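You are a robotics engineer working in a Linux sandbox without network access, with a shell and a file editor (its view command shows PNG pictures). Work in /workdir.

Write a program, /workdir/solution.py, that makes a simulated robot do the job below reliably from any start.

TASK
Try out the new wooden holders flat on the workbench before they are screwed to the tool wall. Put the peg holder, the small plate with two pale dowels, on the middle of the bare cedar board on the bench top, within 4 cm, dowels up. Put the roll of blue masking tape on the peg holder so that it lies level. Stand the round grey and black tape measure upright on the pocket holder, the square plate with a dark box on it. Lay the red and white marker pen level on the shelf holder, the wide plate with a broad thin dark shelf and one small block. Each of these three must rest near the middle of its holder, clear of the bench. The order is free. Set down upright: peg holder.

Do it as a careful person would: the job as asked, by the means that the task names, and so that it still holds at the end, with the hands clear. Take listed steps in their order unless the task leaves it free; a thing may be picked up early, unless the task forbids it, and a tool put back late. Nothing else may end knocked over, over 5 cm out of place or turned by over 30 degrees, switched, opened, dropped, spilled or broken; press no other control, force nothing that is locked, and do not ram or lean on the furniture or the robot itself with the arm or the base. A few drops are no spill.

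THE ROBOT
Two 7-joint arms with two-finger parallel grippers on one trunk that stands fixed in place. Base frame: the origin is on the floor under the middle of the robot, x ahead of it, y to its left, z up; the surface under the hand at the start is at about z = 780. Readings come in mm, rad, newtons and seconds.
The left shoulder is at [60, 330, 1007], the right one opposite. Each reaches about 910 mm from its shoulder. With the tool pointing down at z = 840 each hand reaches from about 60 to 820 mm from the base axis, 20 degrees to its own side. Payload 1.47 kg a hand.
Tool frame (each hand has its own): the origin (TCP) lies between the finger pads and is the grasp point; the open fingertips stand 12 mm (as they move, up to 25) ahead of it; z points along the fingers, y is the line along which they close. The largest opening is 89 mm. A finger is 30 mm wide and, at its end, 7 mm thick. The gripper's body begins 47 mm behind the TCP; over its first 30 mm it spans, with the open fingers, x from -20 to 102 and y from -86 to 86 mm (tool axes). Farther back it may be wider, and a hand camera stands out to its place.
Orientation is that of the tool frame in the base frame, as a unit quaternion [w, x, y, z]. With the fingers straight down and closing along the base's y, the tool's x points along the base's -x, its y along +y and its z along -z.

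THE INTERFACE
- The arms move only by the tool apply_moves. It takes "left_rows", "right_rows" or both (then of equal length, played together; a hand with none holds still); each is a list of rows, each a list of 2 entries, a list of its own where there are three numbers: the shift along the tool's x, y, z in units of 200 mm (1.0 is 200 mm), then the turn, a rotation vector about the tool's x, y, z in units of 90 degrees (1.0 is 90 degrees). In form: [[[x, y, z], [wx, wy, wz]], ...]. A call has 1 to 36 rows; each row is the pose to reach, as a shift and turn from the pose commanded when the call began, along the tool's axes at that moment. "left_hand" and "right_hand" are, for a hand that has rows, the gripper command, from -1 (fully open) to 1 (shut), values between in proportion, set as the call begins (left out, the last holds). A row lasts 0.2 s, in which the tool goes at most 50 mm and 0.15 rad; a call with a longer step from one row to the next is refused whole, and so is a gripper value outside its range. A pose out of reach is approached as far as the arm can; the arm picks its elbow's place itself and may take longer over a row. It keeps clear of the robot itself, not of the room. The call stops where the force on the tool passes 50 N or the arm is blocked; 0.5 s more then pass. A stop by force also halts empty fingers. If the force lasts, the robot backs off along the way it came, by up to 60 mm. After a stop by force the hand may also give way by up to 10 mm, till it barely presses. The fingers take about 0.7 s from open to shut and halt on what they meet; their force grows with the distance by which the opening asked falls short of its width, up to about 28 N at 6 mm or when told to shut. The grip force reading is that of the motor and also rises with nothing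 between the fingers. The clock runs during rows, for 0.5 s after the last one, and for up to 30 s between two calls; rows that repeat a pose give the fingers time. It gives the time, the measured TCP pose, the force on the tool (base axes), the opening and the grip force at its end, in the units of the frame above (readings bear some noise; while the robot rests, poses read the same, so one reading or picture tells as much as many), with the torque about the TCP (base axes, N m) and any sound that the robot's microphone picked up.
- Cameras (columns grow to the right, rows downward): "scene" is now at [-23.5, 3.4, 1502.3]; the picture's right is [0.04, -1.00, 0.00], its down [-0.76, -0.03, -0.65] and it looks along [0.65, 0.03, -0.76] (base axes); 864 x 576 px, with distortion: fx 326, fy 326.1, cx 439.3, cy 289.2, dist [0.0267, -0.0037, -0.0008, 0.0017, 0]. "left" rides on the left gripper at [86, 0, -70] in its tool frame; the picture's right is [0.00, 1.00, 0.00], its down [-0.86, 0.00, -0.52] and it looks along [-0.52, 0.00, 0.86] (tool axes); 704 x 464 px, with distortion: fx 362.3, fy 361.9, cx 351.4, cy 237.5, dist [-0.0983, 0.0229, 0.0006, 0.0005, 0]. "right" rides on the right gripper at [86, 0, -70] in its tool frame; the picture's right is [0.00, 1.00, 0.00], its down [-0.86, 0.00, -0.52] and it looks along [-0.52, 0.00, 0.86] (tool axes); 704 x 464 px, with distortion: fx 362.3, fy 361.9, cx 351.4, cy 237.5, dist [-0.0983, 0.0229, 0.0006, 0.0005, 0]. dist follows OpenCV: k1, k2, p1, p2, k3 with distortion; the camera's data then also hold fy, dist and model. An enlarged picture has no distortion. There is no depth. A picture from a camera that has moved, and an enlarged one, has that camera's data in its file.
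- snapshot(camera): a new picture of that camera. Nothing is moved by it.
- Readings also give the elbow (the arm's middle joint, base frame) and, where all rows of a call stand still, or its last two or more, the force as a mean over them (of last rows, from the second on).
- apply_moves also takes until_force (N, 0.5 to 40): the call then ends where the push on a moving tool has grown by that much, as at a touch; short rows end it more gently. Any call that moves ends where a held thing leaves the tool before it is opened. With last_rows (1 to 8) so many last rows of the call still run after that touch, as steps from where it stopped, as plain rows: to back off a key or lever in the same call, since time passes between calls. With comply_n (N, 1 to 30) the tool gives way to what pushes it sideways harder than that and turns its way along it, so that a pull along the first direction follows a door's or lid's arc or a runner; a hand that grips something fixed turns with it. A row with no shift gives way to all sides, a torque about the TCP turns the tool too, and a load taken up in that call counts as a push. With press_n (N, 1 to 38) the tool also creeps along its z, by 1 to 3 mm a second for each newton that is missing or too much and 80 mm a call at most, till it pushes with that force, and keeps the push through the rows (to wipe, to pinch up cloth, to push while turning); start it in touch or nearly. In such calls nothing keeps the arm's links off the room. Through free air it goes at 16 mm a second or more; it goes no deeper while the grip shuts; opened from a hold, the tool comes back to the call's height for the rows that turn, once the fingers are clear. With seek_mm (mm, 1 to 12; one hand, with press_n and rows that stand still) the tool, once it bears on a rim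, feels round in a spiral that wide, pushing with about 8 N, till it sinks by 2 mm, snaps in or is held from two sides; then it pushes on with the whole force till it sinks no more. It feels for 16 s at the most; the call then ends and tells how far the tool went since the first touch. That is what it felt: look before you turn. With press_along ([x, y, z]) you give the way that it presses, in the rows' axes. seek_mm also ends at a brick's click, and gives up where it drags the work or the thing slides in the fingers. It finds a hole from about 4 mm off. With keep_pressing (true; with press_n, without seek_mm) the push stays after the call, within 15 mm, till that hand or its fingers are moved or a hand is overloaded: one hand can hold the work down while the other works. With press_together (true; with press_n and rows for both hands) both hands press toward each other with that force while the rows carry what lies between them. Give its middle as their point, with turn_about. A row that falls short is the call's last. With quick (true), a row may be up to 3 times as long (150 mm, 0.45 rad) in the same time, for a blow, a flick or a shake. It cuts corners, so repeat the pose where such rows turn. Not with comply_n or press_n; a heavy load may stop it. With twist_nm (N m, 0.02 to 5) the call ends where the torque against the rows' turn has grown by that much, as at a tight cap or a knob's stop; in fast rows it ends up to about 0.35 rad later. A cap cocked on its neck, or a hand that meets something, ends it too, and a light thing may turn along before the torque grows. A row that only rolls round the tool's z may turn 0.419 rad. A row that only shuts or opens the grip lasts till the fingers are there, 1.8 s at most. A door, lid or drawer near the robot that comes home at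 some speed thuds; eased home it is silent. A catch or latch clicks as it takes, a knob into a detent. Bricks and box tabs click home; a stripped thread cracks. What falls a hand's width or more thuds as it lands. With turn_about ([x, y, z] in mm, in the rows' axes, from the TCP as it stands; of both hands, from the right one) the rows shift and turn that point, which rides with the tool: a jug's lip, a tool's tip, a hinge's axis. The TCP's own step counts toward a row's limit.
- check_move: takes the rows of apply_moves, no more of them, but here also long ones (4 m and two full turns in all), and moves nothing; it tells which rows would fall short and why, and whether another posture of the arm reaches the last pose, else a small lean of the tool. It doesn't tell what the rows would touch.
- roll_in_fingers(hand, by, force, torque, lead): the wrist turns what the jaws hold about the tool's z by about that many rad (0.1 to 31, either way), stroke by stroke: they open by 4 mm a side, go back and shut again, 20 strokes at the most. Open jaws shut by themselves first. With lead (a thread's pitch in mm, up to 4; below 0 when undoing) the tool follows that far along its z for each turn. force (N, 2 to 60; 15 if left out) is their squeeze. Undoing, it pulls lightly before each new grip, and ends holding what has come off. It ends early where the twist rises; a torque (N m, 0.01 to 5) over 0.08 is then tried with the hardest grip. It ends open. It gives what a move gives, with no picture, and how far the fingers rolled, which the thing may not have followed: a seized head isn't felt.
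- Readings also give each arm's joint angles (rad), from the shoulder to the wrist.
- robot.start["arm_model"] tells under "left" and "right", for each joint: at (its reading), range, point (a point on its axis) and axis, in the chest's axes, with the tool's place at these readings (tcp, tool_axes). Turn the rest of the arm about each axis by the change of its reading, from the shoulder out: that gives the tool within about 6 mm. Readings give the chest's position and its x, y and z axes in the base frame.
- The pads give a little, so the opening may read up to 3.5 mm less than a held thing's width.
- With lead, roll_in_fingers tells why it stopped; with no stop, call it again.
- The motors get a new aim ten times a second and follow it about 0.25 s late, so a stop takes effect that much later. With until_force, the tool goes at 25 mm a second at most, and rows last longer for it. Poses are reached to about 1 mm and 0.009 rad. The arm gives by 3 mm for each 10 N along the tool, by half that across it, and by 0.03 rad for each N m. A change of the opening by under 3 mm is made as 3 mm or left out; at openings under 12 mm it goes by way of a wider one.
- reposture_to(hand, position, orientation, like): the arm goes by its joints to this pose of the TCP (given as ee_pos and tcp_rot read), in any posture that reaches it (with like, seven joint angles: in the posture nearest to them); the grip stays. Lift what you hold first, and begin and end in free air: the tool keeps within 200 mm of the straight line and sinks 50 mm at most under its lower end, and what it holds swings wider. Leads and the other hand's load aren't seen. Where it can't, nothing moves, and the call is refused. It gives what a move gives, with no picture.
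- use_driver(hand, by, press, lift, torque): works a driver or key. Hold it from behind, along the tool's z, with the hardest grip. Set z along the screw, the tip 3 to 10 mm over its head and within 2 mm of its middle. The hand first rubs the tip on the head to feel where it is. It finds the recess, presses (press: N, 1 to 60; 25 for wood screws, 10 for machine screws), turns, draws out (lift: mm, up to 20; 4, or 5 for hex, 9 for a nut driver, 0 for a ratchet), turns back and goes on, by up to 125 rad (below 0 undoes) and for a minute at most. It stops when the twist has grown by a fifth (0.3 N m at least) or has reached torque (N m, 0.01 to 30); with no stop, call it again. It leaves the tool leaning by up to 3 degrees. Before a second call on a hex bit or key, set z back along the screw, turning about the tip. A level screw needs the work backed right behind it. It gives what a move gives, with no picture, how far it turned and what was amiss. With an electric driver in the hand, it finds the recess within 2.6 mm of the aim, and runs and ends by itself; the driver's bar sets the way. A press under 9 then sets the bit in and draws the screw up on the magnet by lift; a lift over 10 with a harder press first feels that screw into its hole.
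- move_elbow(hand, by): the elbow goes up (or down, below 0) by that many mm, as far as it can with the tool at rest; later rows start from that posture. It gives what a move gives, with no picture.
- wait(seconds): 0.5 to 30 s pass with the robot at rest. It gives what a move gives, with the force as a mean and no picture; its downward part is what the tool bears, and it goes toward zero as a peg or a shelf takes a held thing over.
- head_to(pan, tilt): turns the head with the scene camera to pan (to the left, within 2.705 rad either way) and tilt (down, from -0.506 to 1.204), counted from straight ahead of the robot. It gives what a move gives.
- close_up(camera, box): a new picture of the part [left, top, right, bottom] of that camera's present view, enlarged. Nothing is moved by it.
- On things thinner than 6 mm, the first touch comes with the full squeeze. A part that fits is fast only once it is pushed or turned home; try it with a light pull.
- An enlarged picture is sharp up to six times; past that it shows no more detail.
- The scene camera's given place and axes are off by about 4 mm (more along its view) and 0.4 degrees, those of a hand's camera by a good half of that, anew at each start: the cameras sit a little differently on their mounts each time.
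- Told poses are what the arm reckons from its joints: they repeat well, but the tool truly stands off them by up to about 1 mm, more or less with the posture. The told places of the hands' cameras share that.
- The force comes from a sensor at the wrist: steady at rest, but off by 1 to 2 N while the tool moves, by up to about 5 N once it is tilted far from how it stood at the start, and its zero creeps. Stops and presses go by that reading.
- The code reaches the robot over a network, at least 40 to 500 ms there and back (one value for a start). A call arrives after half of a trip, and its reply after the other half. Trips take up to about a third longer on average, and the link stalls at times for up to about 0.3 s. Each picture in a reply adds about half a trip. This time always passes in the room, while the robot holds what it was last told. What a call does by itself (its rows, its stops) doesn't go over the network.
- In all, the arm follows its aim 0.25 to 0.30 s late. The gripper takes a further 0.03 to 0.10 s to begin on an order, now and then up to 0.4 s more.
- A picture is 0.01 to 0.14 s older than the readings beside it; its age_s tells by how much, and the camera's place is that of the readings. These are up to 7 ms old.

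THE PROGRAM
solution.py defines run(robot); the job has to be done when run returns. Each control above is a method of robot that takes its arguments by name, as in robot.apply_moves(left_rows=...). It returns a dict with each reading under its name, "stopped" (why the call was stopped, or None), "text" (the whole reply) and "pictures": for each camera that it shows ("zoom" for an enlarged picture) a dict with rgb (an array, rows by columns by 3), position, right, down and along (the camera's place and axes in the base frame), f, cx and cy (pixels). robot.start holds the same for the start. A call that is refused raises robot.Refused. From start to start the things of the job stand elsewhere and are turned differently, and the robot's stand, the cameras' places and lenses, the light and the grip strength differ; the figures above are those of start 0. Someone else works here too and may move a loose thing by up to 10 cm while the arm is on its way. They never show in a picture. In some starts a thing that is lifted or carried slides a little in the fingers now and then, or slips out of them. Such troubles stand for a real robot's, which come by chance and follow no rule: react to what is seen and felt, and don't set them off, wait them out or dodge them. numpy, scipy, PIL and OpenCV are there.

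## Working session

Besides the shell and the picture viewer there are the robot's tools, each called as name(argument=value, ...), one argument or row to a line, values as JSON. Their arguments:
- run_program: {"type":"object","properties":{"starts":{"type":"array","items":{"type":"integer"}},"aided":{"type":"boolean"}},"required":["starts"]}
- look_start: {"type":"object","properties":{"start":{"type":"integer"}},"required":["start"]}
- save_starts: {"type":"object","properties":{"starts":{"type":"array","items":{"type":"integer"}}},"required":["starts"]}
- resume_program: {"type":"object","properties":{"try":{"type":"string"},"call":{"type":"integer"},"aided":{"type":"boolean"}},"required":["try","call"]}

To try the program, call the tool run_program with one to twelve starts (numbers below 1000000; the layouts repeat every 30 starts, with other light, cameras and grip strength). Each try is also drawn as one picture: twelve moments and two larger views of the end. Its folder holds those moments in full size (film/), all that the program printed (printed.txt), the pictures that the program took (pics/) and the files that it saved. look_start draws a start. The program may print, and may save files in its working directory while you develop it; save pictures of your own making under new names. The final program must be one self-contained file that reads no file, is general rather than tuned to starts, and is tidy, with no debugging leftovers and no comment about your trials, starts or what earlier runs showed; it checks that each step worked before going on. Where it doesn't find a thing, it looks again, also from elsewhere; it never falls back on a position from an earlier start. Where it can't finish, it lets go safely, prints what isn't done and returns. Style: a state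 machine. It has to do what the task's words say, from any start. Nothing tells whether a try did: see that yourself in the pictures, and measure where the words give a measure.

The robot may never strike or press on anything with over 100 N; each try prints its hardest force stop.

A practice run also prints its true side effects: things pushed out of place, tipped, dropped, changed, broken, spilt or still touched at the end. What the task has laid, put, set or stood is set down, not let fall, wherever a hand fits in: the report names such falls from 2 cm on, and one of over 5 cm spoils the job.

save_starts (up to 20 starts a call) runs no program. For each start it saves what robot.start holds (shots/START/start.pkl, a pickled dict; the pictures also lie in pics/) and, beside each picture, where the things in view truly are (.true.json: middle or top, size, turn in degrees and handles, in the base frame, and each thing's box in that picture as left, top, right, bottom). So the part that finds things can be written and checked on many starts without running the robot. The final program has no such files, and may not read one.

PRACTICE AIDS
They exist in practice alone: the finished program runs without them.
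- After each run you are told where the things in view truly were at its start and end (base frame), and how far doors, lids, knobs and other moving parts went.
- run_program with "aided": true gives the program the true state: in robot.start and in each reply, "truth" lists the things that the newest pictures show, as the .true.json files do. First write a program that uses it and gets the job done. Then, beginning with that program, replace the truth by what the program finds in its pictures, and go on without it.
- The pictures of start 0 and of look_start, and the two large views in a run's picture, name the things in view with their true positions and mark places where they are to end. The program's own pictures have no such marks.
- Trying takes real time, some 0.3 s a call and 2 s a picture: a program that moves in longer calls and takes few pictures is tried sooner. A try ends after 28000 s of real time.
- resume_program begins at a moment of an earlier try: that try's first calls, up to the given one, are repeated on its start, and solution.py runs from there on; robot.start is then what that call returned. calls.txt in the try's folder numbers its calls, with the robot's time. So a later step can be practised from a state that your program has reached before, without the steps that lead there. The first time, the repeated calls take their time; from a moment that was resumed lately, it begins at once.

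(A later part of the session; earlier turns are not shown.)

run_program(
  starts=[0,2,3,4,5,6,7,8,9,10,11,12],
  aided=true,
)

```text
start 0: the program ran to its end; ended at 210 s after 103 calls; force stops 0; side effects: none; picture: runs/009_start0/film.png
truly, at the start (base frame, mm): peg holder middle [405.0, 325.0, 826.0], turned -44.0 degrees; cedar offcut middle [590.0, 76.0, 788.0], turned -90.0 degrees; masking tape middle [368.0, 114.0, 792.0], turned -21.0 degrees; tape measure middle [375.0, -55.0, 813.0], turned -126.0 degrees; pocket holder middle [372.0, -225.0, 818.0], turned -96.0 degrees; marker pen middle [757.0, -29.0, 789.0], turned -25.0 degrees; shelf holder middle [698.0, 368.0, 823.0], turned 83.0 degrees; wood screw middle [454.0, 278.0, 809.0], turned -7.0 degrees; wood screw middle [356.0, 372.0, 809.0], turned -44.0 degrees; wood screw middle [633.0, 376.0, 809.0], turned 83.0 degrees; clamp screw middle [653.0, -201.0, 793.0], turned to -0.0 degrees (shut 0.0, open 360.0)
truly, at the end (base frame, mm): peg holder middle [590.0, 75.0, 842.0], turned -90.0 degrees; cedar offcut middle [590.0, 76.0, 788.0], turned -90.0 degrees; masking tape middle [592.0, 107.0, 824.0], turned -28.0 degrees; tape measure middle [358.0, -223.0, 889.0], turned -95.0 degrees; pocket holder middle [372.0, -225.0, 818.0], turned -96.0 degrees; marker pen middle [699.0, 391.0, 805.0], turned -96.0 degrees; shelf holder middle [698.0, 368.0, 823.0], turned 83.0 degrees; pencil middle [450.0, -530.0, 784.0], turned -90.0 degrees
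truly, parts that move: clamp screw turns from 0 (shut) to 360 (open) degrees: -0 at the start, -0 to -0 on the way, -0 at the end; clamp pad slides from -18 (shut) to 120 (open) mm: -0 at the start, -0 to -0 on the way, -0 at the end; right bench drawer slides from 0 (shut) to 360 (open) mm: 0 at the start, 0 to 0 on the way, 0 at the end; left bench drawer slides from 0 (shut) to 360 (open) mm: 0 at the start, 0 to 0 on the way, 0 at the end

start 2: the program ran to its end; ended at 193 s after 103 calls; force stops 0; side effects: none; picture: runs/009_start2/film.png
truly, at the start (base frame, mm): peg holder middle [353.0, 206.0, 826.0], turned -86.0 degrees; cedar offcut middle [570.0, 46.0, 788.0], turned -91.0 degrees; masking tape middle [355.0, 50.0, 792.0], turned -90.0 degrees; tape measure middle [383.0, -130.0, 813.0], turned -58.0 degrees; pocket holder middle [490.0, -348.0, 818.0], turned 73.0 degrees; marker pen middle [699.0, 242.0, 789.0], turned 160.0 degrees; shelf holder middle [464.0, 440.0, 823.0], turned -64.0 degrees; wood screw middle [348.0, 274.0, 809.0], turned -86.0 degrees; wood screw middle [358.0, 138.0, 809.0], turned -49.0 degrees; wood screw middle [448.0, 432.0, 809.0], turned -27.0 degrees; clamp screw middle [608.0, -247.0, 793.0], turned to -0.0 degrees (shut 0.0, open 360.0)
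truly, at the end (base frame, mm): peg holder middle [569.0, 45.0, 842.0], turned -91.0 degrees; cedar offcut middle [570.0, 46.0, 788.0], turned -91.0 degrees; masking tape middle [570.0, 13.0, 824.0], turned -90.0 degrees; tape measure middle [505.0, -352.0, 889.0], turned -106.0 degrees; pocket holder middle [490.0, -348.0, 818.0], turned 73.0 degrees; marker pen middle [459.0, 460.0, 805.0], turned 116.0 degrees; shelf holder middle [464.0, 440.0, 823.0], turned -64.0 degrees; wood screw middle [448.0, 432.0, 809.0], turned -27.0 degrees; pencil middle [450.0, -530.0, 784.0], turned -90.0 degrees
truly, parts that move: clamp screw turns from 0 (shut) to 360 (open) degrees: -0 at the start, -0 to -0 on the way, -0 at the end; left bench drawer slides from 0 (shut) to 360 (open) mm: 0 at the start, 0 to 0 on the way, 0 at the end; right bench drawer slides from 0 (shut) to 360 (open) mm: 0 at the start, 0 to 0 on the way, 0 at the end; clamp pad slides from -18 (shut) to 120 (open) mm: -0 at the start, -0 to -0 on the way, -0 at the end; direction switch slides from 5 (shut) to -5 (open) mm: 5 at the start, 5 to 5 on the way, 5 at the end; driver bit turns from 0 (shut) to 360 (open) degrees: 0 at the start, 0 to 0 on the way, 0 at the end

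start 3: the program ran to its end; ended at 213 s after 103 calls; force stops 0; side effects: none; picture: runs/009_start3/film.png
truly, at the start (base frame, mm): peg holder middle [453.0, 248.0, 826.0], turned -10.0 degrees; cedar offcut middle [559.0, 20.0, 788.0], turned -77.0 degrees; masking tape middle [373.0, 100.0, 792.0], turned -90.0 degrees; tape measure middle [339.0, -42.0, 813.0], turned -96.0 degrees; pocket holder middle [488.0, -275.0, 818.0], turned 156.0 degrees; marker pen middle [742.0, 71.0, 789.0], turned 12.0 degrees; shelf holder middle [668.0, 323.0, 823.0], turned 41.0 degrees; wood screw middle [625.0, 373.0, 809.0], turned 41.0 degrees; wood screw middle [520.0, 236.0, 809.0], turned 27.0 degrees; wood screw middle [386.0, 259.0, 809.0], turned -10.0 degrees; wood screw middle [680.0, 309.0, 809.0], turned 78.0 degrees; clamp screw middle [626.0, -197.0, 793.0], turned to -0.0 degrees (shut 0.0, open 360.0); wood screw middle [652.0, 585.0, 809.0], turned -47.0 degrees; clamp pad middle [735.0, -220.0, 793.0], slid to -0.0 (shut -18.0, open 120.0); clamp holder middle [723.0, 575.0, 825.0], turned -84.0 degrees; left bench drawer middle [525.0, 322.0, 645.0], slid to 0.0 (shut 0.0, open 360.0)
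truly, at the end (base frame, mm): peg holder middle [557.0, 20.0, 842.0], turned -77.0 degrees; cedar offcut middle [559.0, 20.0, 788.0], turned -77.0 degrees; masking tape middle [551.0, 52.0, 824.0], turned -92.0 degrees; tape measure middle [496.0, -262.0, 889.0], turned -24.0 degrees; pocket holder middle [488.0, -275.0, 818.0], turned 156.0 degrees; marker pen middle [653.0, 309.0, 805.0], turned 41.0 degrees; shelf holder middle [668.0, 323.0, 823.0], turned 41.0 degrees; pencil middle [450.0, -480.0, 784.0], turned -90.0 degrees
truly, parts that move: clamp screw turns from 0 (shut) to 360 (open) degrees: -0 at the start, -0 to -0 on the way, -0 at the end; clamp pad slides from -18 (shut) to 120 (open) mm: -0 at the start, -0 to -0 on the way, -0 at the end; left bench drawer slides from 0 (shut) to 360 (open) mm: 0 at the start, 0 to 0 on the way, 0 at the end; right bench drawer slides from 0 (shut) to 360 (open) mm: 0 at the start, 0 to 0 on the way, 0 at the end; direction switch slides from 5 (shut) to -5 (open) mm: 5 at the start, 5 to 5 on the way, 5 at the end; driver bit turns from 0 (shut) to 360 (open) degrees: 0 at the start, 0 to 0 on the way, 0 at the end; driver trigger slides from 0 (shut) to 8 (open) mm: -0 at the start, -0 to -0 on the way, -0 at the end

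start 4: the program ran to its end; ended at 296 s after 164 calls; force stops 0; side effects: none; picture: runs/009_start4/film.png
truly, at the start (base frame, mm): peg holder middle [339.0, 251.0, 826.0], turned 84.0 degrees; cedar offcut middle [650.0, 286.0, 788.0], turned 175.0 degrees; masking tape middle [418.0, 66.0, 792.0], turned -1.0 degrees; tape measure middle [436.0, -84.0, 813.0], turned -26.0 degrees; pocket holder middle [377.0, -217.0, 818.0], turned -100.0 degrees; marker pen middle [863.0, -30.0, 789.0], turned -89.0 degrees; shelf holder middle [497.0, 497.0, 823.0], turned 40.0 degrees; wood screw middle [346.0, 319.0, 809.0], turned 121.0 degrees; wood screw middle [332.0, 183.0, 809.0], turned 84.0 degrees; wood screw middle [509.0, 483.0, 809.0], turned 77.0 degrees; wood screw middle [454.0, 547.0, 809.0], turned 40.0 degrees; clamp screw middle [653.0, -217.0, 793.0], turned to -0.0 degrees (shut 0.0, open 360.0)
truly, at the end (base frame, mm): peg holder middle [650.0, 286.0, 842.0], turned -5.0 degrees; cedar offcut middle [650.0, 286.0, 788.0], turned 175.0 degrees; masking tape middle [619.0, 289.0, 824.0], turned -62.0 degrees; tape measure middle [364.0, -214.0, 889.0], turned -100.0 degrees; pocket holder middle [377.0, -217.0, 818.0], turned -100.0 degrees; marker pen middle [511.0, 512.0, 804.0], turned -138.0 degrees; shelf holder middle [497.0, 497.0, 823.0], turned 40.0 degrees; wood screw middle [454.0, 547.0, 809.0], turned 40.0 degrees; pencil middle [451.0, -530.0, 784.0], turned -90.0 degrees; wood screw middle [509.0, 483.0, 809.0], turned 77.0 degrees
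truly, parts that move: clamp screw turns from 0 (shut) to 360 (open) degrees: -0 at the start, -0 to -0 on the way, -0 at the end; clamp pad slides from -18 (shut) to 120 (open) mm: -0 at the start, -0 to -0 on the way, -0 at the end; direction switch slides from 5 (shut) to -5 (open) mm: 5 at the start, 5 to 5 on the way, 5 at the end; driver trigger slides from 0 (shut) to 8 (open) mm: -0 at the start, -0 to -0 on the way, -0 at the end; left bench drawer slides from 0 (shut) to 360 (open) mm: 0 at the start, 0 to 0 on the way, 0 at the end; right bench drawer slides from 0 (shut) to 360 (open) mm: 0 at the start, 0 to 0 on the way, 0 at the end

start 5: the program ran to its end; ended at 228 s after 128 calls; force stops 0; side effects: none; picture: runs/009_start5/film.png
truly, at the start (base frame, mm): peg holder middle [420.0, 325.0, 826.0], turned 165.0 degrees; cedar offcut middle [625.0, 99.0, 788.0], turned -80.0 degrees; masking tape middle [439.0, 164.0, 792.0], turned -145.0 degrees; tape measure middle [413.0, 16.0, 813.0], turned -175.0 degrees; pocket holder middle [486.0, -274.0, 818.0], turned 42.0 degrees; marker pen middle [815.0, 340.0, 789.0], turned 106.0 degrees; shelf holder middle [690.0, 425.0, 823.0], turned -180.0 degrees; wood screw middle [354.0, 342.0, 809.0], turned -158.0 degrees; wood screw middle [486.0, 308.0, 809.0], turned 165.0 degrees; clamp screw middle [703.0, -159.0, 793.0], turned to -0.0 degrees (shut 0.0, open 360.0); wood screw middle [690.0, 359.0, 809.0], turned -180.0 degrees
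truly, at the end (base frame, mm): peg holder middle [625.0, 100.0, 842.0], turned 99.0 degrees; cedar offcut middle [625.0, 99.0, 788.0], turned -80.0 degrees; masking tape middle [619.0, 132.0, 824.0], turned -140.0 degrees; tape measure middle [497.0, -285.0, 889.0], turned -137.0 degrees; pocket holder middle [486.0, -274.0, 818.0], turned 42.0 degrees; marker pen middle [670.0, 425.0, 805.0], turned -180.0 degrees; shelf holder middle [690.0, 425.0, 823.0], turned -180.0 degrees; pencil middle [500.0, -480.0, 784.0], turned -90.0 degrees
truly, parts that move: clamp screw turns from 0 (shut) to 360 (open) degrees: -0 at the start, -0 to -0 on the way, -0 at the end; left bench drawer slides from 0 (shut) to 360 (open) mm: 0 at the start, 0 to 0 on the way, 0 at the end; right bench drawer slides from 0 (shut) to 360 (open) mm: 0 at the start, 0 to 0 on the way, 0 at the end; clamp pad slides from -18 (shut) to 120 (open) mm: -0 at the start, -0 to -0 on the way, -0 at the end; driver bit turns from 0 (shut) to 360 (open) degrees: 0 at the start, 0 to 0 on the way, 0 at the end; direction switch slides from 5 (shut) to -5 (open) mm: 5 at the start, 5 to 5 on the way, 5 at the end

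start 6: the program ran to its end; ended at 263 s after 131 calls; force stops 0; side effects: none; picture: runs/009_start6/film.png
truly, at the start (base frame, mm): peg holder middle [397.0, 137.0, 826.0], turned -102.0 degrees; cedar offcut middle [651.0, 34.0, 788.0], turned -175.0 degrees; masking tape middle [404.0, -75.0, 792.0], turned -6.0 degrees; tape measure middle [469.0, -195.0, 813.0], turned 50.0 degrees; pocket holder middle [561.0, -458.0, 818.0], turned 80.0 degrees; marker pen middle [719.0, 198.0, 789.0], turned -92.0 degrees; shelf holder middle [565.0, 245.0, 823.0], turned 178.0 degrees; wood screw middle [411.0, 203.0, 809.0], turned -102.0 degrees; wood screw middle [383.0, 70.0, 809.0], turned -65.0 degrees; wood screw middle [562.0, 179.0, 809.0], turned 178.0 degrees; wood screw middle [566.0, 263.0, 809.0], turned -145.0 degrees; clamp screw middle [653.0, -321.0, 793.0], turned to -0.0 degrees (shut 0.0, open 360.0); left bench drawer middle [525.0, 222.0, 645.0], slid to 0.0 (shut 0.0, open 360.0); right bench drawer middle [525.0, -303.0, 645.0], slid to 0.0 (shut 0.0, open 360.0)
truly, at the end (base frame, mm): peg holder middle [652.0, 33.0, 842.0], turned -175.0 degrees; cedar offcut middle [651.0, 34.0, 788.0], turned -175.0 degrees; masking tape middle [620.0, 30.0, 824.0], turned -24.0 degrees; tape measure middle [576.0, -460.0, 889.0], turned 80.0 degrees; pocket holder middle [561.0, -458.0, 818.0], turned 80.0 degrees; marker pen middle [586.0, 244.0, 805.0], turned 178.0 degrees; shelf holder middle [565.0, 245.0, 823.0], turned 178.0 degrees; pencil middle [450.0, -580.0, 784.0], turned -90.0 degrees
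truly, parts that move: clamp screw turns from 0 (shut) to 360 (open) degrees: -0 at the start, -0 to -0 on the way, -0 at the end; left bench drawer slides from 0 (shut) to 360 (open) mm: 0 at the start, 0 to 0 on the way, 0 at the end; right bench drawer slides from 0 (shut) to 360 (open) mm: 0 at the start, 0 to 0 on the way, 0 at the end; clamp pad slides from -18 (shut) to 120 (open) mm: -0 at the start, -0 to -0 on the way, -0 at the end; driver bit turns from 0 (shut) to 360 (open) degrees: 0 at the start, 0 to 0 on the way, 0 at the end; direction switch slides from 5 (shut) to -5 (open) mm: 5 at the start, 5 to 5 on the way, 5 at the end; driver trigger slides from 0 (shut) to 8 (open) mm: -0 at the start, -0 to -0 on the way, -0 at the end

start 7: the program ran to its end; ended at 251 s after 136 calls; force stops 0; side effects: none; picture: runs/009_start7/film.png
truly, at the start (base frame, mm): peg holder middle [424.0, 204.0, 826.0], turned -97.0 degrees; cedar offcut middle [645.0, -15.0, 788.0], turned -95.0 degrees; masking tape middle [468.0, 2.0, 792.0], turned -99.0 degrees; tape measure middle [404.0, -123.0, 813.0], turned 4.0 degrees; pocket holder middle [512.0, -346.0, 818.0], turned -102.0 degrees; marker pen middle [828.0, -27.0, 789.0], turned -96.0 degrees; shelf holder middle [549.0, 442.0, 823.0], turned 100.0 degrees; wood screw middle [433.0, 271.0, 809.0], turned -97.0 degrees; wood screw middle [416.0, 136.0, 809.0], turned -60.0 degrees; wood screw middle [484.0, 431.0, 809.0], turned 100.0 degrees; clamp screw middle [703.0, -269.0, 793.0], turned to -0.0 degrees (shut 0.0, open 360.0); wood screw middle [567.0, 445.0, 809.0], turned 137.0 degrees; right bench drawer middle [575.0, -253.0, 645.0], slid to 0.0 (shut 0.0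, open 360.0); pencil middle [500.0, -530.0, 784.0], turned -90.0 degrees
truly, at the end (base frame, mm): peg holder middle [645.0, -16.0, 842.0], turned -95.0 degrees; cedar offcut middle [645.0, -15.0, 788.0], turned -95.0 degrees; masking tape middle [648.0, 15.0, 824.0], turned -95.0 degrees; tape measure middle [499.0, -342.0, 889.0], turned 77.0 degrees; pocket holder middle [512.0, -346.0, 818.0], turned -102.0 degrees; marker pen middle [544.0, 464.0, 806.0], turned -81.0 degrees; shelf holder middle [549.0, 442.0, 823.0], turned 100.0 degrees; wood screw middle [484.0, 431.0, 809.0], turned 100.0 degrees; pencil middle [500.0, -530.0, 784.0], turned -90.0 degrees
truly, parts that move: clamp screw turns from 0 (shut) to 360 (open) degrees: -0 at the start, -0 to -0 on the way, -0 at the end; right bench drawer slides from 0 (shut) to 360 (open) mm: 0 at the start, 0 to 0 on the way, 0 at the end; clamp pad slides from -18 (shut) to 120 (open) mm: -0 at the start, -0 to -0 on the way, -0 at the end; direction switch slides from 5 (shut) to -5 (open) mm: 5 at the start, 5 to 5 on the way, 5 at the end; driver trigger slides from 0 (shut) to 8 (open) mm: -0 at the start, -0 to -0 on the way, -0 at the end; left release button of pack 1 slides from 0 (shut) to 2 (open) mm: -0 at the start, -0 to -0 on the way, -0 at the end; left bench drawer slides from 0 (shut) to 360 (open) mm: 0 at the start, 0 to 0 on the way, 0 at the end; driver bit turns from 0 (shut) to 360 (open) degrees: 0 at the start, 0 to 0 on the way, 0 at the end

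start 8: the program ran to its end; ended at 188 s after 94 calls; force stops 0; side effects: tape measure was dropped, not set down; tape measure was let fall 5 cm into its place; picture: runs/009_start8/film.png
truly, at the start (base frame, mm): peg holder middle [370.0, 102.0, 826.0], turned 176.0 degrees; cedar offcut middle [607.0, -101.0, 788.0], turned -87.0 degrees; masking tape middle [365.0, -29.0, 792.0], turned -17.0 degrees; tape measure middle [400.0, -156.0, 813.0], turned 148.0 degrees; pocket holder middle [381.0, -352.0, 818.0], turned 32.0 degrees; marker pen middle [689.0, 101.0, 789.0], turned 165.0 degrees; shelf holder middle [490.0, 312.0, 823.0], turned -51.0 degrees; wood screw middle [302.0, 107.0, 809.0], turned -147.0 degrees; wood screw middle [438.0, 97.0, 809.0], turned 176.0 degrees; wood screw middle [476.0, 301.0, 809.0], turned -14.0 degrees
truly, at the end (base frame, mm): peg holder middle [608.0, -102.0, 842.0], turned 93.0 degrees; cedar offcut middle [607.0, -101.0, 788.0], turned -87.0 degrees; masking tape middle [609.0, -134.0, 824.0], turned 1.0 degrees; tape measure middle [385.0, -175.0, 813.0], turned 155.0 degrees; pocket holder middle [381.0, -352.0, 818.0], turned 32.0 degrees; marker pen middle [480.0, 330.0, 805.0], turned 130.0 degrees; shelf holder middle [490.0, 312.0, 823.0], turned -51.0 degrees; pencil middle [451.0, -580.0, 784.0], turned -90.0 degrees; wood screw middle [476.0, 301.0, 809.0], turned -14.0 degrees; wood screw middle [541.0, 354.0, 809.0], turned -51.0 degrees
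truly, parts that move: left bench drawer slides from 0 (shut) to 360 (open) mm: 0 at the start, 0 to 0 on the way, 0 at the end; clamp screw turns from 0 (shut) to 360 (open) degrees: -0 at the start, -0 to -0 on the way, -0 at the end; right bench drawer slides from 0 (shut) to 360 (open) mm: 0 at the start, 0 to 0 on the way, 0 at the end; clamp pad slides from -18 (shut) to 120 (open) mm: -0 at the start, -0 to -0 on the way, -0 at the end
Not done: the tape measure is not on the pocket holder; no way was found to put it there.

start 9: the program ran to its end; ended at 198 s after 103 calls; force stops 0; side effects: none; picture: runs/009_start9/film.png
truly, at the start (base frame, mm): peg holder middle [425.0, 235.0, 826.0], turned -70.0 degrees; cedar offcut middle [597.0, -33.0, 788.0], turned 102.0 degrees; masking tape middle [409.0, 50.0, 792.0], turned -90.0 degrees; tape measure middle [438.0, -119.0, 813.0], turned -1.0 degrees; pocket holder middle [478.0, -290.0, 818.0], turned -5.0 degrees; marker pen middle [800.0, 244.0, 789.0], turned -78.0 degrees; shelf holder middle [625.0, 304.0, 823.0], turned 113.0 degrees; wood screw middle [402.0, 299.0, 809.0], turned -70.0 degrees; wood screw middle [448.0, 171.0, 809.0], turned -33.0 degrees; wood screw middle [564.0, 279.0, 809.0], turned 113.0 degrees
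truly, at the end (base frame, mm): peg holder middle [599.0, -33.0, 842.0], turned -79.0 degrees; cedar offcut middle [597.0, -33.0, 788.0], turned 102.0 degrees; masking tape middle [593.0, -1.0, 824.0], turned -102.0 degrees; tape measure middle [478.0, -304.0, 889.0], turned -6.0 degrees; pocket holder middle [478.0, -290.0, 818.0], turned -5.0 degrees; marker pen middle [614.0, 324.0, 805.0], turned -67.0 degrees; shelf holder middle [625.0, 304.0, 823.0], turned 113.0 degrees; pencil middle [501.0, -530.0, 784.0], turned -90.0 degrees
truly, parts that move: left bench drawer slides from 0 (shut) to 360 (open) mm: 0 at the start, 0 to 0 on the way, 0 at the end; clamp screw turns from 0 (shut) to 360 (open) degrees: -0 at the start, -0 to -0 on the way, -0 at the end; right bench drawer slides from 0 (shut) to 360 (open) mm: 0 at the start, 0 to 0 on the way, 0 at the end; clamp pad slides from -18 (shut) to 120 (open) mm: -0 at the start, -0 to -0 on the way, -0 at the end; direction switch slides from 5 (shut) to -5 (open) mm: 5 at the start, 5 to 5 on the way, 5 at the end; driver bit turns from 0 (shut) to 360 (open) degrees: 0 at the start, 0 to 0 on the way, 0 at the end

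start 10: the program ran to its end; ended at 206 s after 103 calls; force stops 0; side effects: none; picture: runs/009_start10/film.png
truly, at the start (base frame, mm): peg holder middle [325.0, 204.0, 826.0], turned 116.0 degrees; cedar offcut middle [565.0, -50.0, 788.0], turned -84.0 degrees; masking tape middle [385.0, 35.0, 792.0], turned -174.0 degrees; tape measure middle [338.0, -112.0, 813.0], turned 11.0 degrees; pocket holder middle [376.0, -324.0, 818.0], turned -28.0 degrees; marker pen middle [766.0, -41.0, 789.0], turned -16.0 degrees; shelf holder middle [587.0, 304.0, 823.0], turned 126.0 degrees; wood screw middle [355.0, 143.0, 809.0], turned 116.0 degrees; wood screw middle [296.0, 265.0, 809.0], turned 153.0 degrees; wood screw middle [534.0, 265.0, 809.0], turned 126.0 degrees; wood screw middle [602.0, 315.0, 809.0], turned 163.0 degrees; left bench drawer middle [475.0, 222.0, 645.0], slid to 0.0 (shut 0.0, open 360.0)
truly, at the end (base frame, mm): peg holder middle [566.0, -49.0, 842.0], turned 97.0 degrees; cedar offcut middle [565.0, -50.0, 788.0], turned -84.0 degrees; masking tape middle [560.0, -18.0, 824.0], turned 179.0 degrees; tape measure middle [370.0, -337.0, 889.0], turned -28.0 degrees; pocket holder middle [376.0, -324.0, 818.0], turned -28.0 degrees; marker pen middle [572.0, 321.0, 805.0], turned -54.0 degrees; shelf holder middle [587.0, 304.0, 823.0], turned 126.0 degrees; pencil middle [400.0, -580.0, 784.0], turned -90.0 degrees
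truly, parts that move: left bench drawer slides from 0 (shut) to 360 (open) mm: 0 at the start, 0 to 0 on the way, 0 at the end; clamp screw turns from 0 (shut) to 360 (open) degrees: -0 at the start, -0 to -0 on the way, -0 at the end; right bench drawer slides from 0 (shut) to 360 (open) mm: 0 at the start, 0 to 0 on the way, 0 at the end; clamp pad slides from -18 (shut) to 120 (open) mm: -0 at the start, -0 to -0 on the way, -0 at the end; direction switch slides from 5 (shut) to -5 (open) mm: 5 at the start, 5 to 5 on the way, 5 at the end

start 11: the program ran to its end; ended at 232 s after 117 calls; force stops 0; side effects: none; picture: runs/009_start11/film.png
truly, at the start (base frame, mm): peg holder middle [329.0, 183.0, 826.0], turned -96.0 degrees; cedar offcut middle [534.0, -82.0, 788.0], turned 93.0 degrees; masking tape middle [332.0, -29.0, 792.0], turned -63.0 degrees; tape measure middle [373.0, -198.0, 813.0], turned -144.0 degrees; pocket holder middle [450.0, -376.0, 818.0], turned -114.0 degrees; marker pen middle [653.0, 156.0, 789.0], turned -64.0 degrees; shelf holder middle [484.0, 313.0, 823.0], turned -81.0 degrees; wood screw middle [322.0, 115.0, 809.0], turned -59.0 degrees; wood screw middle [336.0, 251.0, 809.0], turned -96.0 degrees; wood screw middle [466.0, 310.0, 809.0], turned -44.0 degrees; left bench drawer middle [475.0, 222.0, 645.0], slid to 0.0 (shut 0.0, open 360.0); clamp screw middle [575.0, -296.0, 793.0], turned to 0.0 degrees (shut 0.0, open 360.0); wood screw middle [601.0, 486.0, 809.0], turned -47.0 degrees
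truly, at the end (base frame, mm): peg holder middle [534.0, -82.0, 842.0], turned -87.0 degrees; cedar offcut middle [534.0, -82.0, 788.0], turned 93.0 degrees; masking tape middle [537.0, -114.0, 824.0], turned -53.0 degrees; tape measure middle [439.0, -369.0, 889.0], turned -113.0 degrees; pocket holder middle [450.0, -376.0, 818.0], turned -114.0 degrees; marker pen middle [482.0, 332.0, 805.0], turned -81.0 degrees; shelf holder middle [484.0, 313.0, 823.0], turned -81.0 degrees; pencil middle [401.0, -580.0, 784.0], turned -90.0 degrees; wood screw middle [466.0, 310.0, 809.0], turned -44.0 degrees; wood screw middle [601.0, 486.0, 809.0], turned -47.0 degrees
truly, parts that move: left bench drawer slides from 0 (shut) to 360 (open) mm: 0 at the start, 0 to 0 on the way, 0 at the end; clamp screw turns from 0 (shut) to 360 (open) degrees: 0 at the start, 0 to 0 on the way, 0 at the end; right bench drawer slides from 0 (shut) to 360 (open) mm: 0 at the start, 0 to 0 on the way, 0 at the end; clamp pad slides from -18 (shut) to 120 (open) mm: 0 at the start, 0 to 0 on the way, 0 at the end; direction switch slides from 5 (shut) to -5 (open) mm: 5 at the start, 5 to 5 on the way, 5 at the end; driver bit turns from 0 (shut) to 360 (open) degrees: 0 at the start, 0 to 0 on the way, 0 at the end

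start 12: the program ran to its end; ended at 271 s after 128 calls; force stops 0; side effects: none; picture: runs/009_start12/film.png
truly, at the start (base frame, mm): peg holder middle [421.0, 242.0, 826.0], turned -105.0 degrees; cedar offcut middle [579.0, -20.0, 788.0], turned -90.0 degrees; masking tape middle [440.0, 57.0, 792.0], turned 90.0 degrees; tape measure middle [417.0, -114.0, 813.0], turned -128.0 degrees; pocket holder middle [342.0, -305.0, 818.0], turned -153.0 degrees; marker pen middle [770.0, -168.0, 789.0], turned -168.0 degrees; shelf holder middle [685.0, 285.0, 823.0], turned -111.0 degrees; wood screw middle [403.0, 176.0, 809.0], turned -68.0 degrees; wood screw middle [439.0, 308.0, 809.0], turned -105.0 degrees; wood screw middle [668.0, 291.0, 809.0], turned -74.0 degrees
truly, at the end (base frame, mm): peg holder middle [580.0, -19.0, 842.0], turned -89.0 degrees; cedar offcut middle [579.0, -20.0, 788.0], turned -90.0 degrees; masking tape middle [581.0, -52.0, 824.0], turned 57.0 degrees; tape measure middle [336.0, -291.0, 889.0], turned -152.0 degrees; pocket holder middle [342.0, -305.0, 818.0], turned -153.0 degrees; marker pen middle [679.0, 264.0, 805.0], turned -111.0 degrees; shelf holder middle [685.0, 285.0, 823.0], turned -111.0 degrees; pencil middle [401.0, -580.0, 784.0], turned -90.0 degrees
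truly, parts that move: clamp pad slides from -18 (shut) to 120 (open) mm: -0 at the start, -0 to -0 on the way, -0 at the end; clamp screw turns from 0 (shut) to 360 (open) degrees: -0 at the start, -0 to -0 on the way, -0 at the end; direction switch slides from 5 (shut) to -5 (open) mm: 5 at the start, 5 to 5 on the way, 5 at the end; left bench drawer slides from 0 (shut) to 360 (open) mm: 0 at the start, 0 to 0 on the way, 0 at the end; right bench drawer slides from 0 (shut) to 360 (open) mm: 0 at the start, 0 to 0 on the way, 0 at the end
```

```bash
cd /workdir && grep -E "tape measure|->|REFUSED|stopped|held|text" runs/009_start8/log.txt | cut -c1-200 | sed -n 18,90p; echo; for s in 0 2 3 4 5 6 7 9 10 11 12; do echo == $s; grep -E "BACK_OFF|LOST|LIFT_AGAIN|PUT_BACK|SEEK|LOOK_AGAIN|REFUSED|ERRBIG|text|GONE" runs/009_start$s/log.txt | cut -c1-170; done
```

```text
[22] t=62 cpu 0.2 TOUCH_DOWN -> RELEASE tcp [442. 375. 824.] gap 19.8 place [442. 375. 828.]
[26] t=66 cpu 0.3 RELEASE -> SURVEY tcp [436. 383. 934.] gap 26.9 place [442. 375. 828.]
     [29] tape measure SEEN near 0.64 v1.00 moved 0 [ 400. -154.  813.] err [0. 2. 1.] tilt 0/1
[29] t=70 cpu 0.6 SURVEY -> CHOOSE 
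[29] t=70 cpu 0.3 CHOOSE -> APPROACH tape measure right cost 0.7 lean 0 skew 0 
[31] t=75 cpu 0.0 APPROACH -> AIM tcp [ 400. -155.  978.] gap 64.0 place [ 390. -364.  897.]
     [33] tape measure SEEN near 0.68 v1.00 moved 2 [ 402. -154.  814.] err [2. 2. 1.] tilt 0/1
[33] t=76 cpu 0.3 AIM -> AIM tcp [ 401. -154.  932.] gap 64.0 place [ 390. -364.  897.]
     [35] tape measure SEEN near 0.57 v1.00 moved 1 [ 402. -155.  814.] err [2. 1. 1.] tilt 0/1
[35] t=80 cpu 0.2 AIM -> AIM tcp [ 402. -154.  861.] gap 64.0 place [ 390. -364.  897.]
     [37] tape measure SEEN near 0.56 v0.87 moved 0 [ 402. -154.  814.] err [2. 2. 1.] tilt 0/1
[37] t=83 cpu 0.2 AIM -> GRIP tcp [ 402. -154.  822.] gap 64.0 place [ 390. -364.  897.]
[39] t=87 cpu 0.0 GRIP -> CARRY tcp [ 402. -154.  867.] gap 32.0 place [ 390. -364.  897.]
     [40] held 0.66 change [ 1.6  1.1 -0. ] 2deg err [2. 1. 1.] tilt 2/0
     [41] stopped: stopped in row 5 (right hand): the held thing left the tool; the commanded pose is now the measured one
[41] t=89 cpu 0.3 CARRY -> LOST tcp [ 398. -230.  913.] gap 0.0 place [ 390. -367.  898.]
[41] t=89 cpu 0.0 LOST -> SURVEY tcp [ 398. -230.  913.] gap 0.0 place [ 390. -367.  898.]
     [44] tape measure SEEN fallen 0.65 moved -1 [ 372. -169.  814.] err [-13.   6.   1.] tilt 180/1 ERRBIG
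[44] t=92 cpu 12.4 SURVEY -> CHOOSE 
[44] t=92 cpu 0.7 CHOOSE -> APPROACH peg holder right cost 1.0 lean 0 skew 0 
[46] t=110 cpu 0.0 APPROACH -> AIM tcp [402.  90. 978.] gap 35.8 place [ 599. -133.  873.]
[48] t=110 cpu 0.2 AIM -> AIM tcp [403.  90. 968.] gap 35.8 place [ 599. -133.  873.]
[50] t=115 cpu 0.2 AIM -> AIM tcp [402.  90. 897.] gap 35.8 place [ 599. -133.  873.]
[52] t=117 cpu 1.3 AIM -> GRIP tcp [402.  90. 858.] gap 35.8 place [ 599. -133.  873.]
[54] t=122 cpu 0.0 GRIP -> CARRY tcp [402.  90. 916.] gap 12.2 place [ 599. -133.  873.]
     [55] held 0.56 change [ 0.5 -0.5 -3.8] 1deg err [-0.  0.  1.] tilt 1/1
[56] t=126 cpu 0.3 CARRY -> CARRY tcp [ 600. -135.  921.] gap 12.2 place [ 600. -134.  877.]
     [57] held 0.52 change [ 0.   1.5 -0.4] 0deg err [1. 2. 0.] tilt 0/1
[58] t=128 cpu 0.4 CARRY -> LOWER tcp [ 601. -134.  923.] gap 12.2 place [ 601. -135.  877.]
     [60] held 0.53 change [ 0.1 -0.2  0.3] 0deg err [1. 1. 0.] tilt 0/1
[60] t=129 cpu 1.7 LOWER -> TOUCH_DOWN tcp [ 601. -135.  894.] gap 12.2 place [ 601. -134.  877.]
     [61] stopped: stopped in row 18 (right hand): the force on the tool changed by as much as was asked; the commanded pose now 
     [62] held 0.50 change [0.2 0.2 0. ] 0deg err [ 1.  2. -0.] tilt 0/1
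[62] t=136 cpu 0.2 TOUCH_DOWN -> RELEASE tcp [ 602. -135.  878.] gap 12.2 place [ 601. -134.  877.]
[66] t=140 cpu 0.4 RELEASE -> SURVEY tcp [ 601. -136.  987.] gap 21.1 place [ 601. -134.  877.]
     [68] tape measure SEEN near 0.65 v1.00 moved 0 [ 372. -169.  814.] err [-13.   6.   1.] tilt 180/1 ERRBIG
[68] t=143 cpu 0.7 SURVEY -> CHOOSE 
[68] t=143 cpu 0.9 CHOOSE -> APPROACH masking tape right cost 1.9 lean 18 skew 0 
[70] t=149 cpu 0.0 APPROACH -> AIM tcp [423. -54. 982.] gap 40.0 place [ 655. -122.  846.]
[72] t=150 cpu 0.3 AIM -> AIM tcp [423. -54. 918.] gap 40.0 place [ 655. -122.  846.]
[74] t=154 cpu 0.2 AIM -> AIM tcp [417. -33. 852.] gap 40.0 place [ 655. -122.  846.]
[76] t=157 cpu 0.2 AIM -> GRIP tcp [413. -20. 815.] gap 40.0 place [ 655. -122.  846.]
[78] t=161 cpu 0.0 GRIP -> CARRY tcp [414. -21. 881.] gap 20.8 place [ 655. -122.  846.]
     [79] held 0.83 change [ 3.5 -2.8 -0.2] 0deg err [ 1.  1. -0.] tilt 0/0
[80] t=165 cpu 0.4 CARRY -> CARRY tcp [ 655. -131.  967.] gap 20.8 place [ 655. -131.  846.]
     [81] held 0.78 change [-0.2  0.   0.3] 0deg err [1. 1. 0.] tilt 0/1
[82] t=167 cpu 0.4 CARRY -> LOWER tcp [ 650. -122.  969.] gap 20.8 place [ 650. -122.  846.]
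     [84] held 0.77 change [ 0.3  0.2 -0.4] 1deg err [0. 1. 0.] tilt 0/0
[84] t=172 cpu 1.6 LOWER -> TOUCH_DOWN tcp [ 649. -122.  864.] gap 20.8 place [ 649. -122.  847.]
     [86] stopped: stopped in row 8 (right hand): the force on the tool changed by as much as was asked; the commanded pose now l
     [87] held 0.58 change [-0.2 -0.3  0.8] 1deg err [0. 1. 1.] tilt 0/0
[87] t=178 cpu 0.2 TOUCH_DOWN -> RELEASE tcp [ 649. -112.  847.] gap 20.8 place [ 649. -112.  847.]
[91] t=183 cpu 0.4 RELEASE -> SURVEY tcp [ 666. -142.  950.] gap 27.2 place [ 649. -112.  847.]
     [94] tape measure SEEN near 0.66 v1.00 moved 0 [ 372. -169.  814.] err [-13.   6.   1.] tilt 180/1 ERRBIG
[94] t=188 cpu 5.0 SURVEY -> CHOOSE 
[94] t=188 cpu 0.0 CHOOSE -> FINISH 
[94] t=188 cpu 0.0 FINISH -> DONE 
FINAL tape measure [ 91.  159.8  33.8] False tries 1

== 0
== 2
== 3
== 4
     [4] cedar board SEEN far 0.66 moved -1 [639. 287. 780.] err [-11.   1.  -0.] tilt 0/0 ERRBIG
     [4] shelf holder SEEN far 0.67 moved -1 [487. 495. 780.] err [-10.  -2.  -0.] tilt 0/0 ERRBIG
     [4] tape measure SEEN far 0.67 moved -1 [427. -82. 813.] err [-9.  2.  1.] tilt 0/1 ERRBIG
     [4] marker pen SEEN far 0.81 moved -1 [850. -27. 789.] err [-13.   3.  -0.] tilt 0/0 ERRBIG
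[14] t=49 cpu 0.0 GRIP -> LOST tcp [859. -55. 852.] gap 0.0 place [541.  98. 811.]
[14] t=49 cpu 0.0 LOST -> SURVEY tcp [859. -55. 852.] gap 0.0 place [541.  98. 811.]
[121] t=225 cpu 1.1 AIM -> BACK_OFF tcp [425.  16. 852.] gap 40.0 place [620. 245. 846.]
[122] t=228 cpu 0.0 BACK_OFF -> CHOOSE tcp [405.   3. 919.] gap 40.0 place [620. 245. 846.]
[135] t=249 cpu 0.3 CARRY -> LOST tcp [528.  84. 913.] gap 0.0 place [619. 244. 846.]
[135] t=249 cpu 0.0 LOST -> SURVEY tcp [528.  84. 913.] gap 0.0 place [619. 244. 846.]
== 5
     [4] shelf holder SEEN far 0.65 moved -1 [700. 426. 780.] err [10.  1.  0.] tilt 0/0 ERRBIG
     [4] marker pen SEEN far 0.80 moved -1 [824. 339. 789.] err [ 9. -1. -0.] tilt 0/0 ERRBIG
== 6
     [103] peg holder SEEN near 0.40 v0.62 far 0.15 moved 13 [662.  33. 796.] err [10. -0.  0.] tilt 0/0 ERRBIG
     [114] peg holder GONE near 0.21 v0.72 far 0.13 moved 0 [662.  33. 796.] err [10. -0.  0.] tilt 0/0 ERRBIG
[114] t=232 cpu 1.8 CARRY -> SEEK_HOLDER tcp [605.  78. 966.] gap 22.7 place [604.  73. 845.]
[116] t=236 cpu 0.3 SEEK_HOLDER -> CARRY tcp [ 605.   77. 1095.] gap 22.7 place [604.  73. 845.]
== 7
[10] t=46 cpu 0.4 AIM -> BACK_OFF tcp [805. -75. 842.] gap 34.3 place [556. 202. 812.]
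[11] t=48 cpu 0.0 BACK_OFF -> CHOOSE tcp [ 780. -116.  892.] gap 34.3 place [556. 202. 812.]
     [23] held 0.18 change [-0.9  0.6 -1.4] 3deg err [-8.  4.  2.] tilt 2/78 ERRBIG
     [30] held 0.25 change [-2.9  1.  -2.3] 4deg err [-10.   4.   2.] tilt 3/79 ERRBIG
== 9
     [4] shelf holder SEEN far 0.65 moved -1 [634. 308. 780.] err [9. 4. 0.] tilt 0/0 ERRBIG
     [4] marker pen SEEN far 0.83 moved -1 [810. 247. 789.] err [10.  3. -0.] tilt 0/0 ERRBIG
     [103] peg holder SEEN near 0.41 v0.64 far 0.20 moved 17 [616. -33. 796.] err [17. -0.  0.] tilt 0/0 ERRBIG
== 10
     [4] cedar board SEEN far 0.67 moved -1 [576. -48. 780.] err [11.  2.  0.] tilt 0/0 ERRBIG
     [4] pocket holder SEEN far 0.64 moved -1 [ 386. -326.  780.] err [10. -2.  0.] tilt 0/0 ERRBIG
     [4] shelf holder SEEN far 0.68 moved -1 [597. 310. 780.] err [10.  6.  0.] tilt 0/0 ERRBIG
     [4] marker pen SEEN far 0.71 moved -1 [781. -37. 789.] err [15.  4. -0.] tilt 0/0 ERRBIG
== 11
[41] t=89 cpu 0.3 CARRY -> LOST tcp [ 435. -379.  983.] gap 0.0 place [ 435. -381.  937.]
[41] t=89 cpu 0.0 LOST -> SURVEY tcp [ 435. -379.  983.] gap 0.0 place [ 435. -381.  937.]
== 12
```

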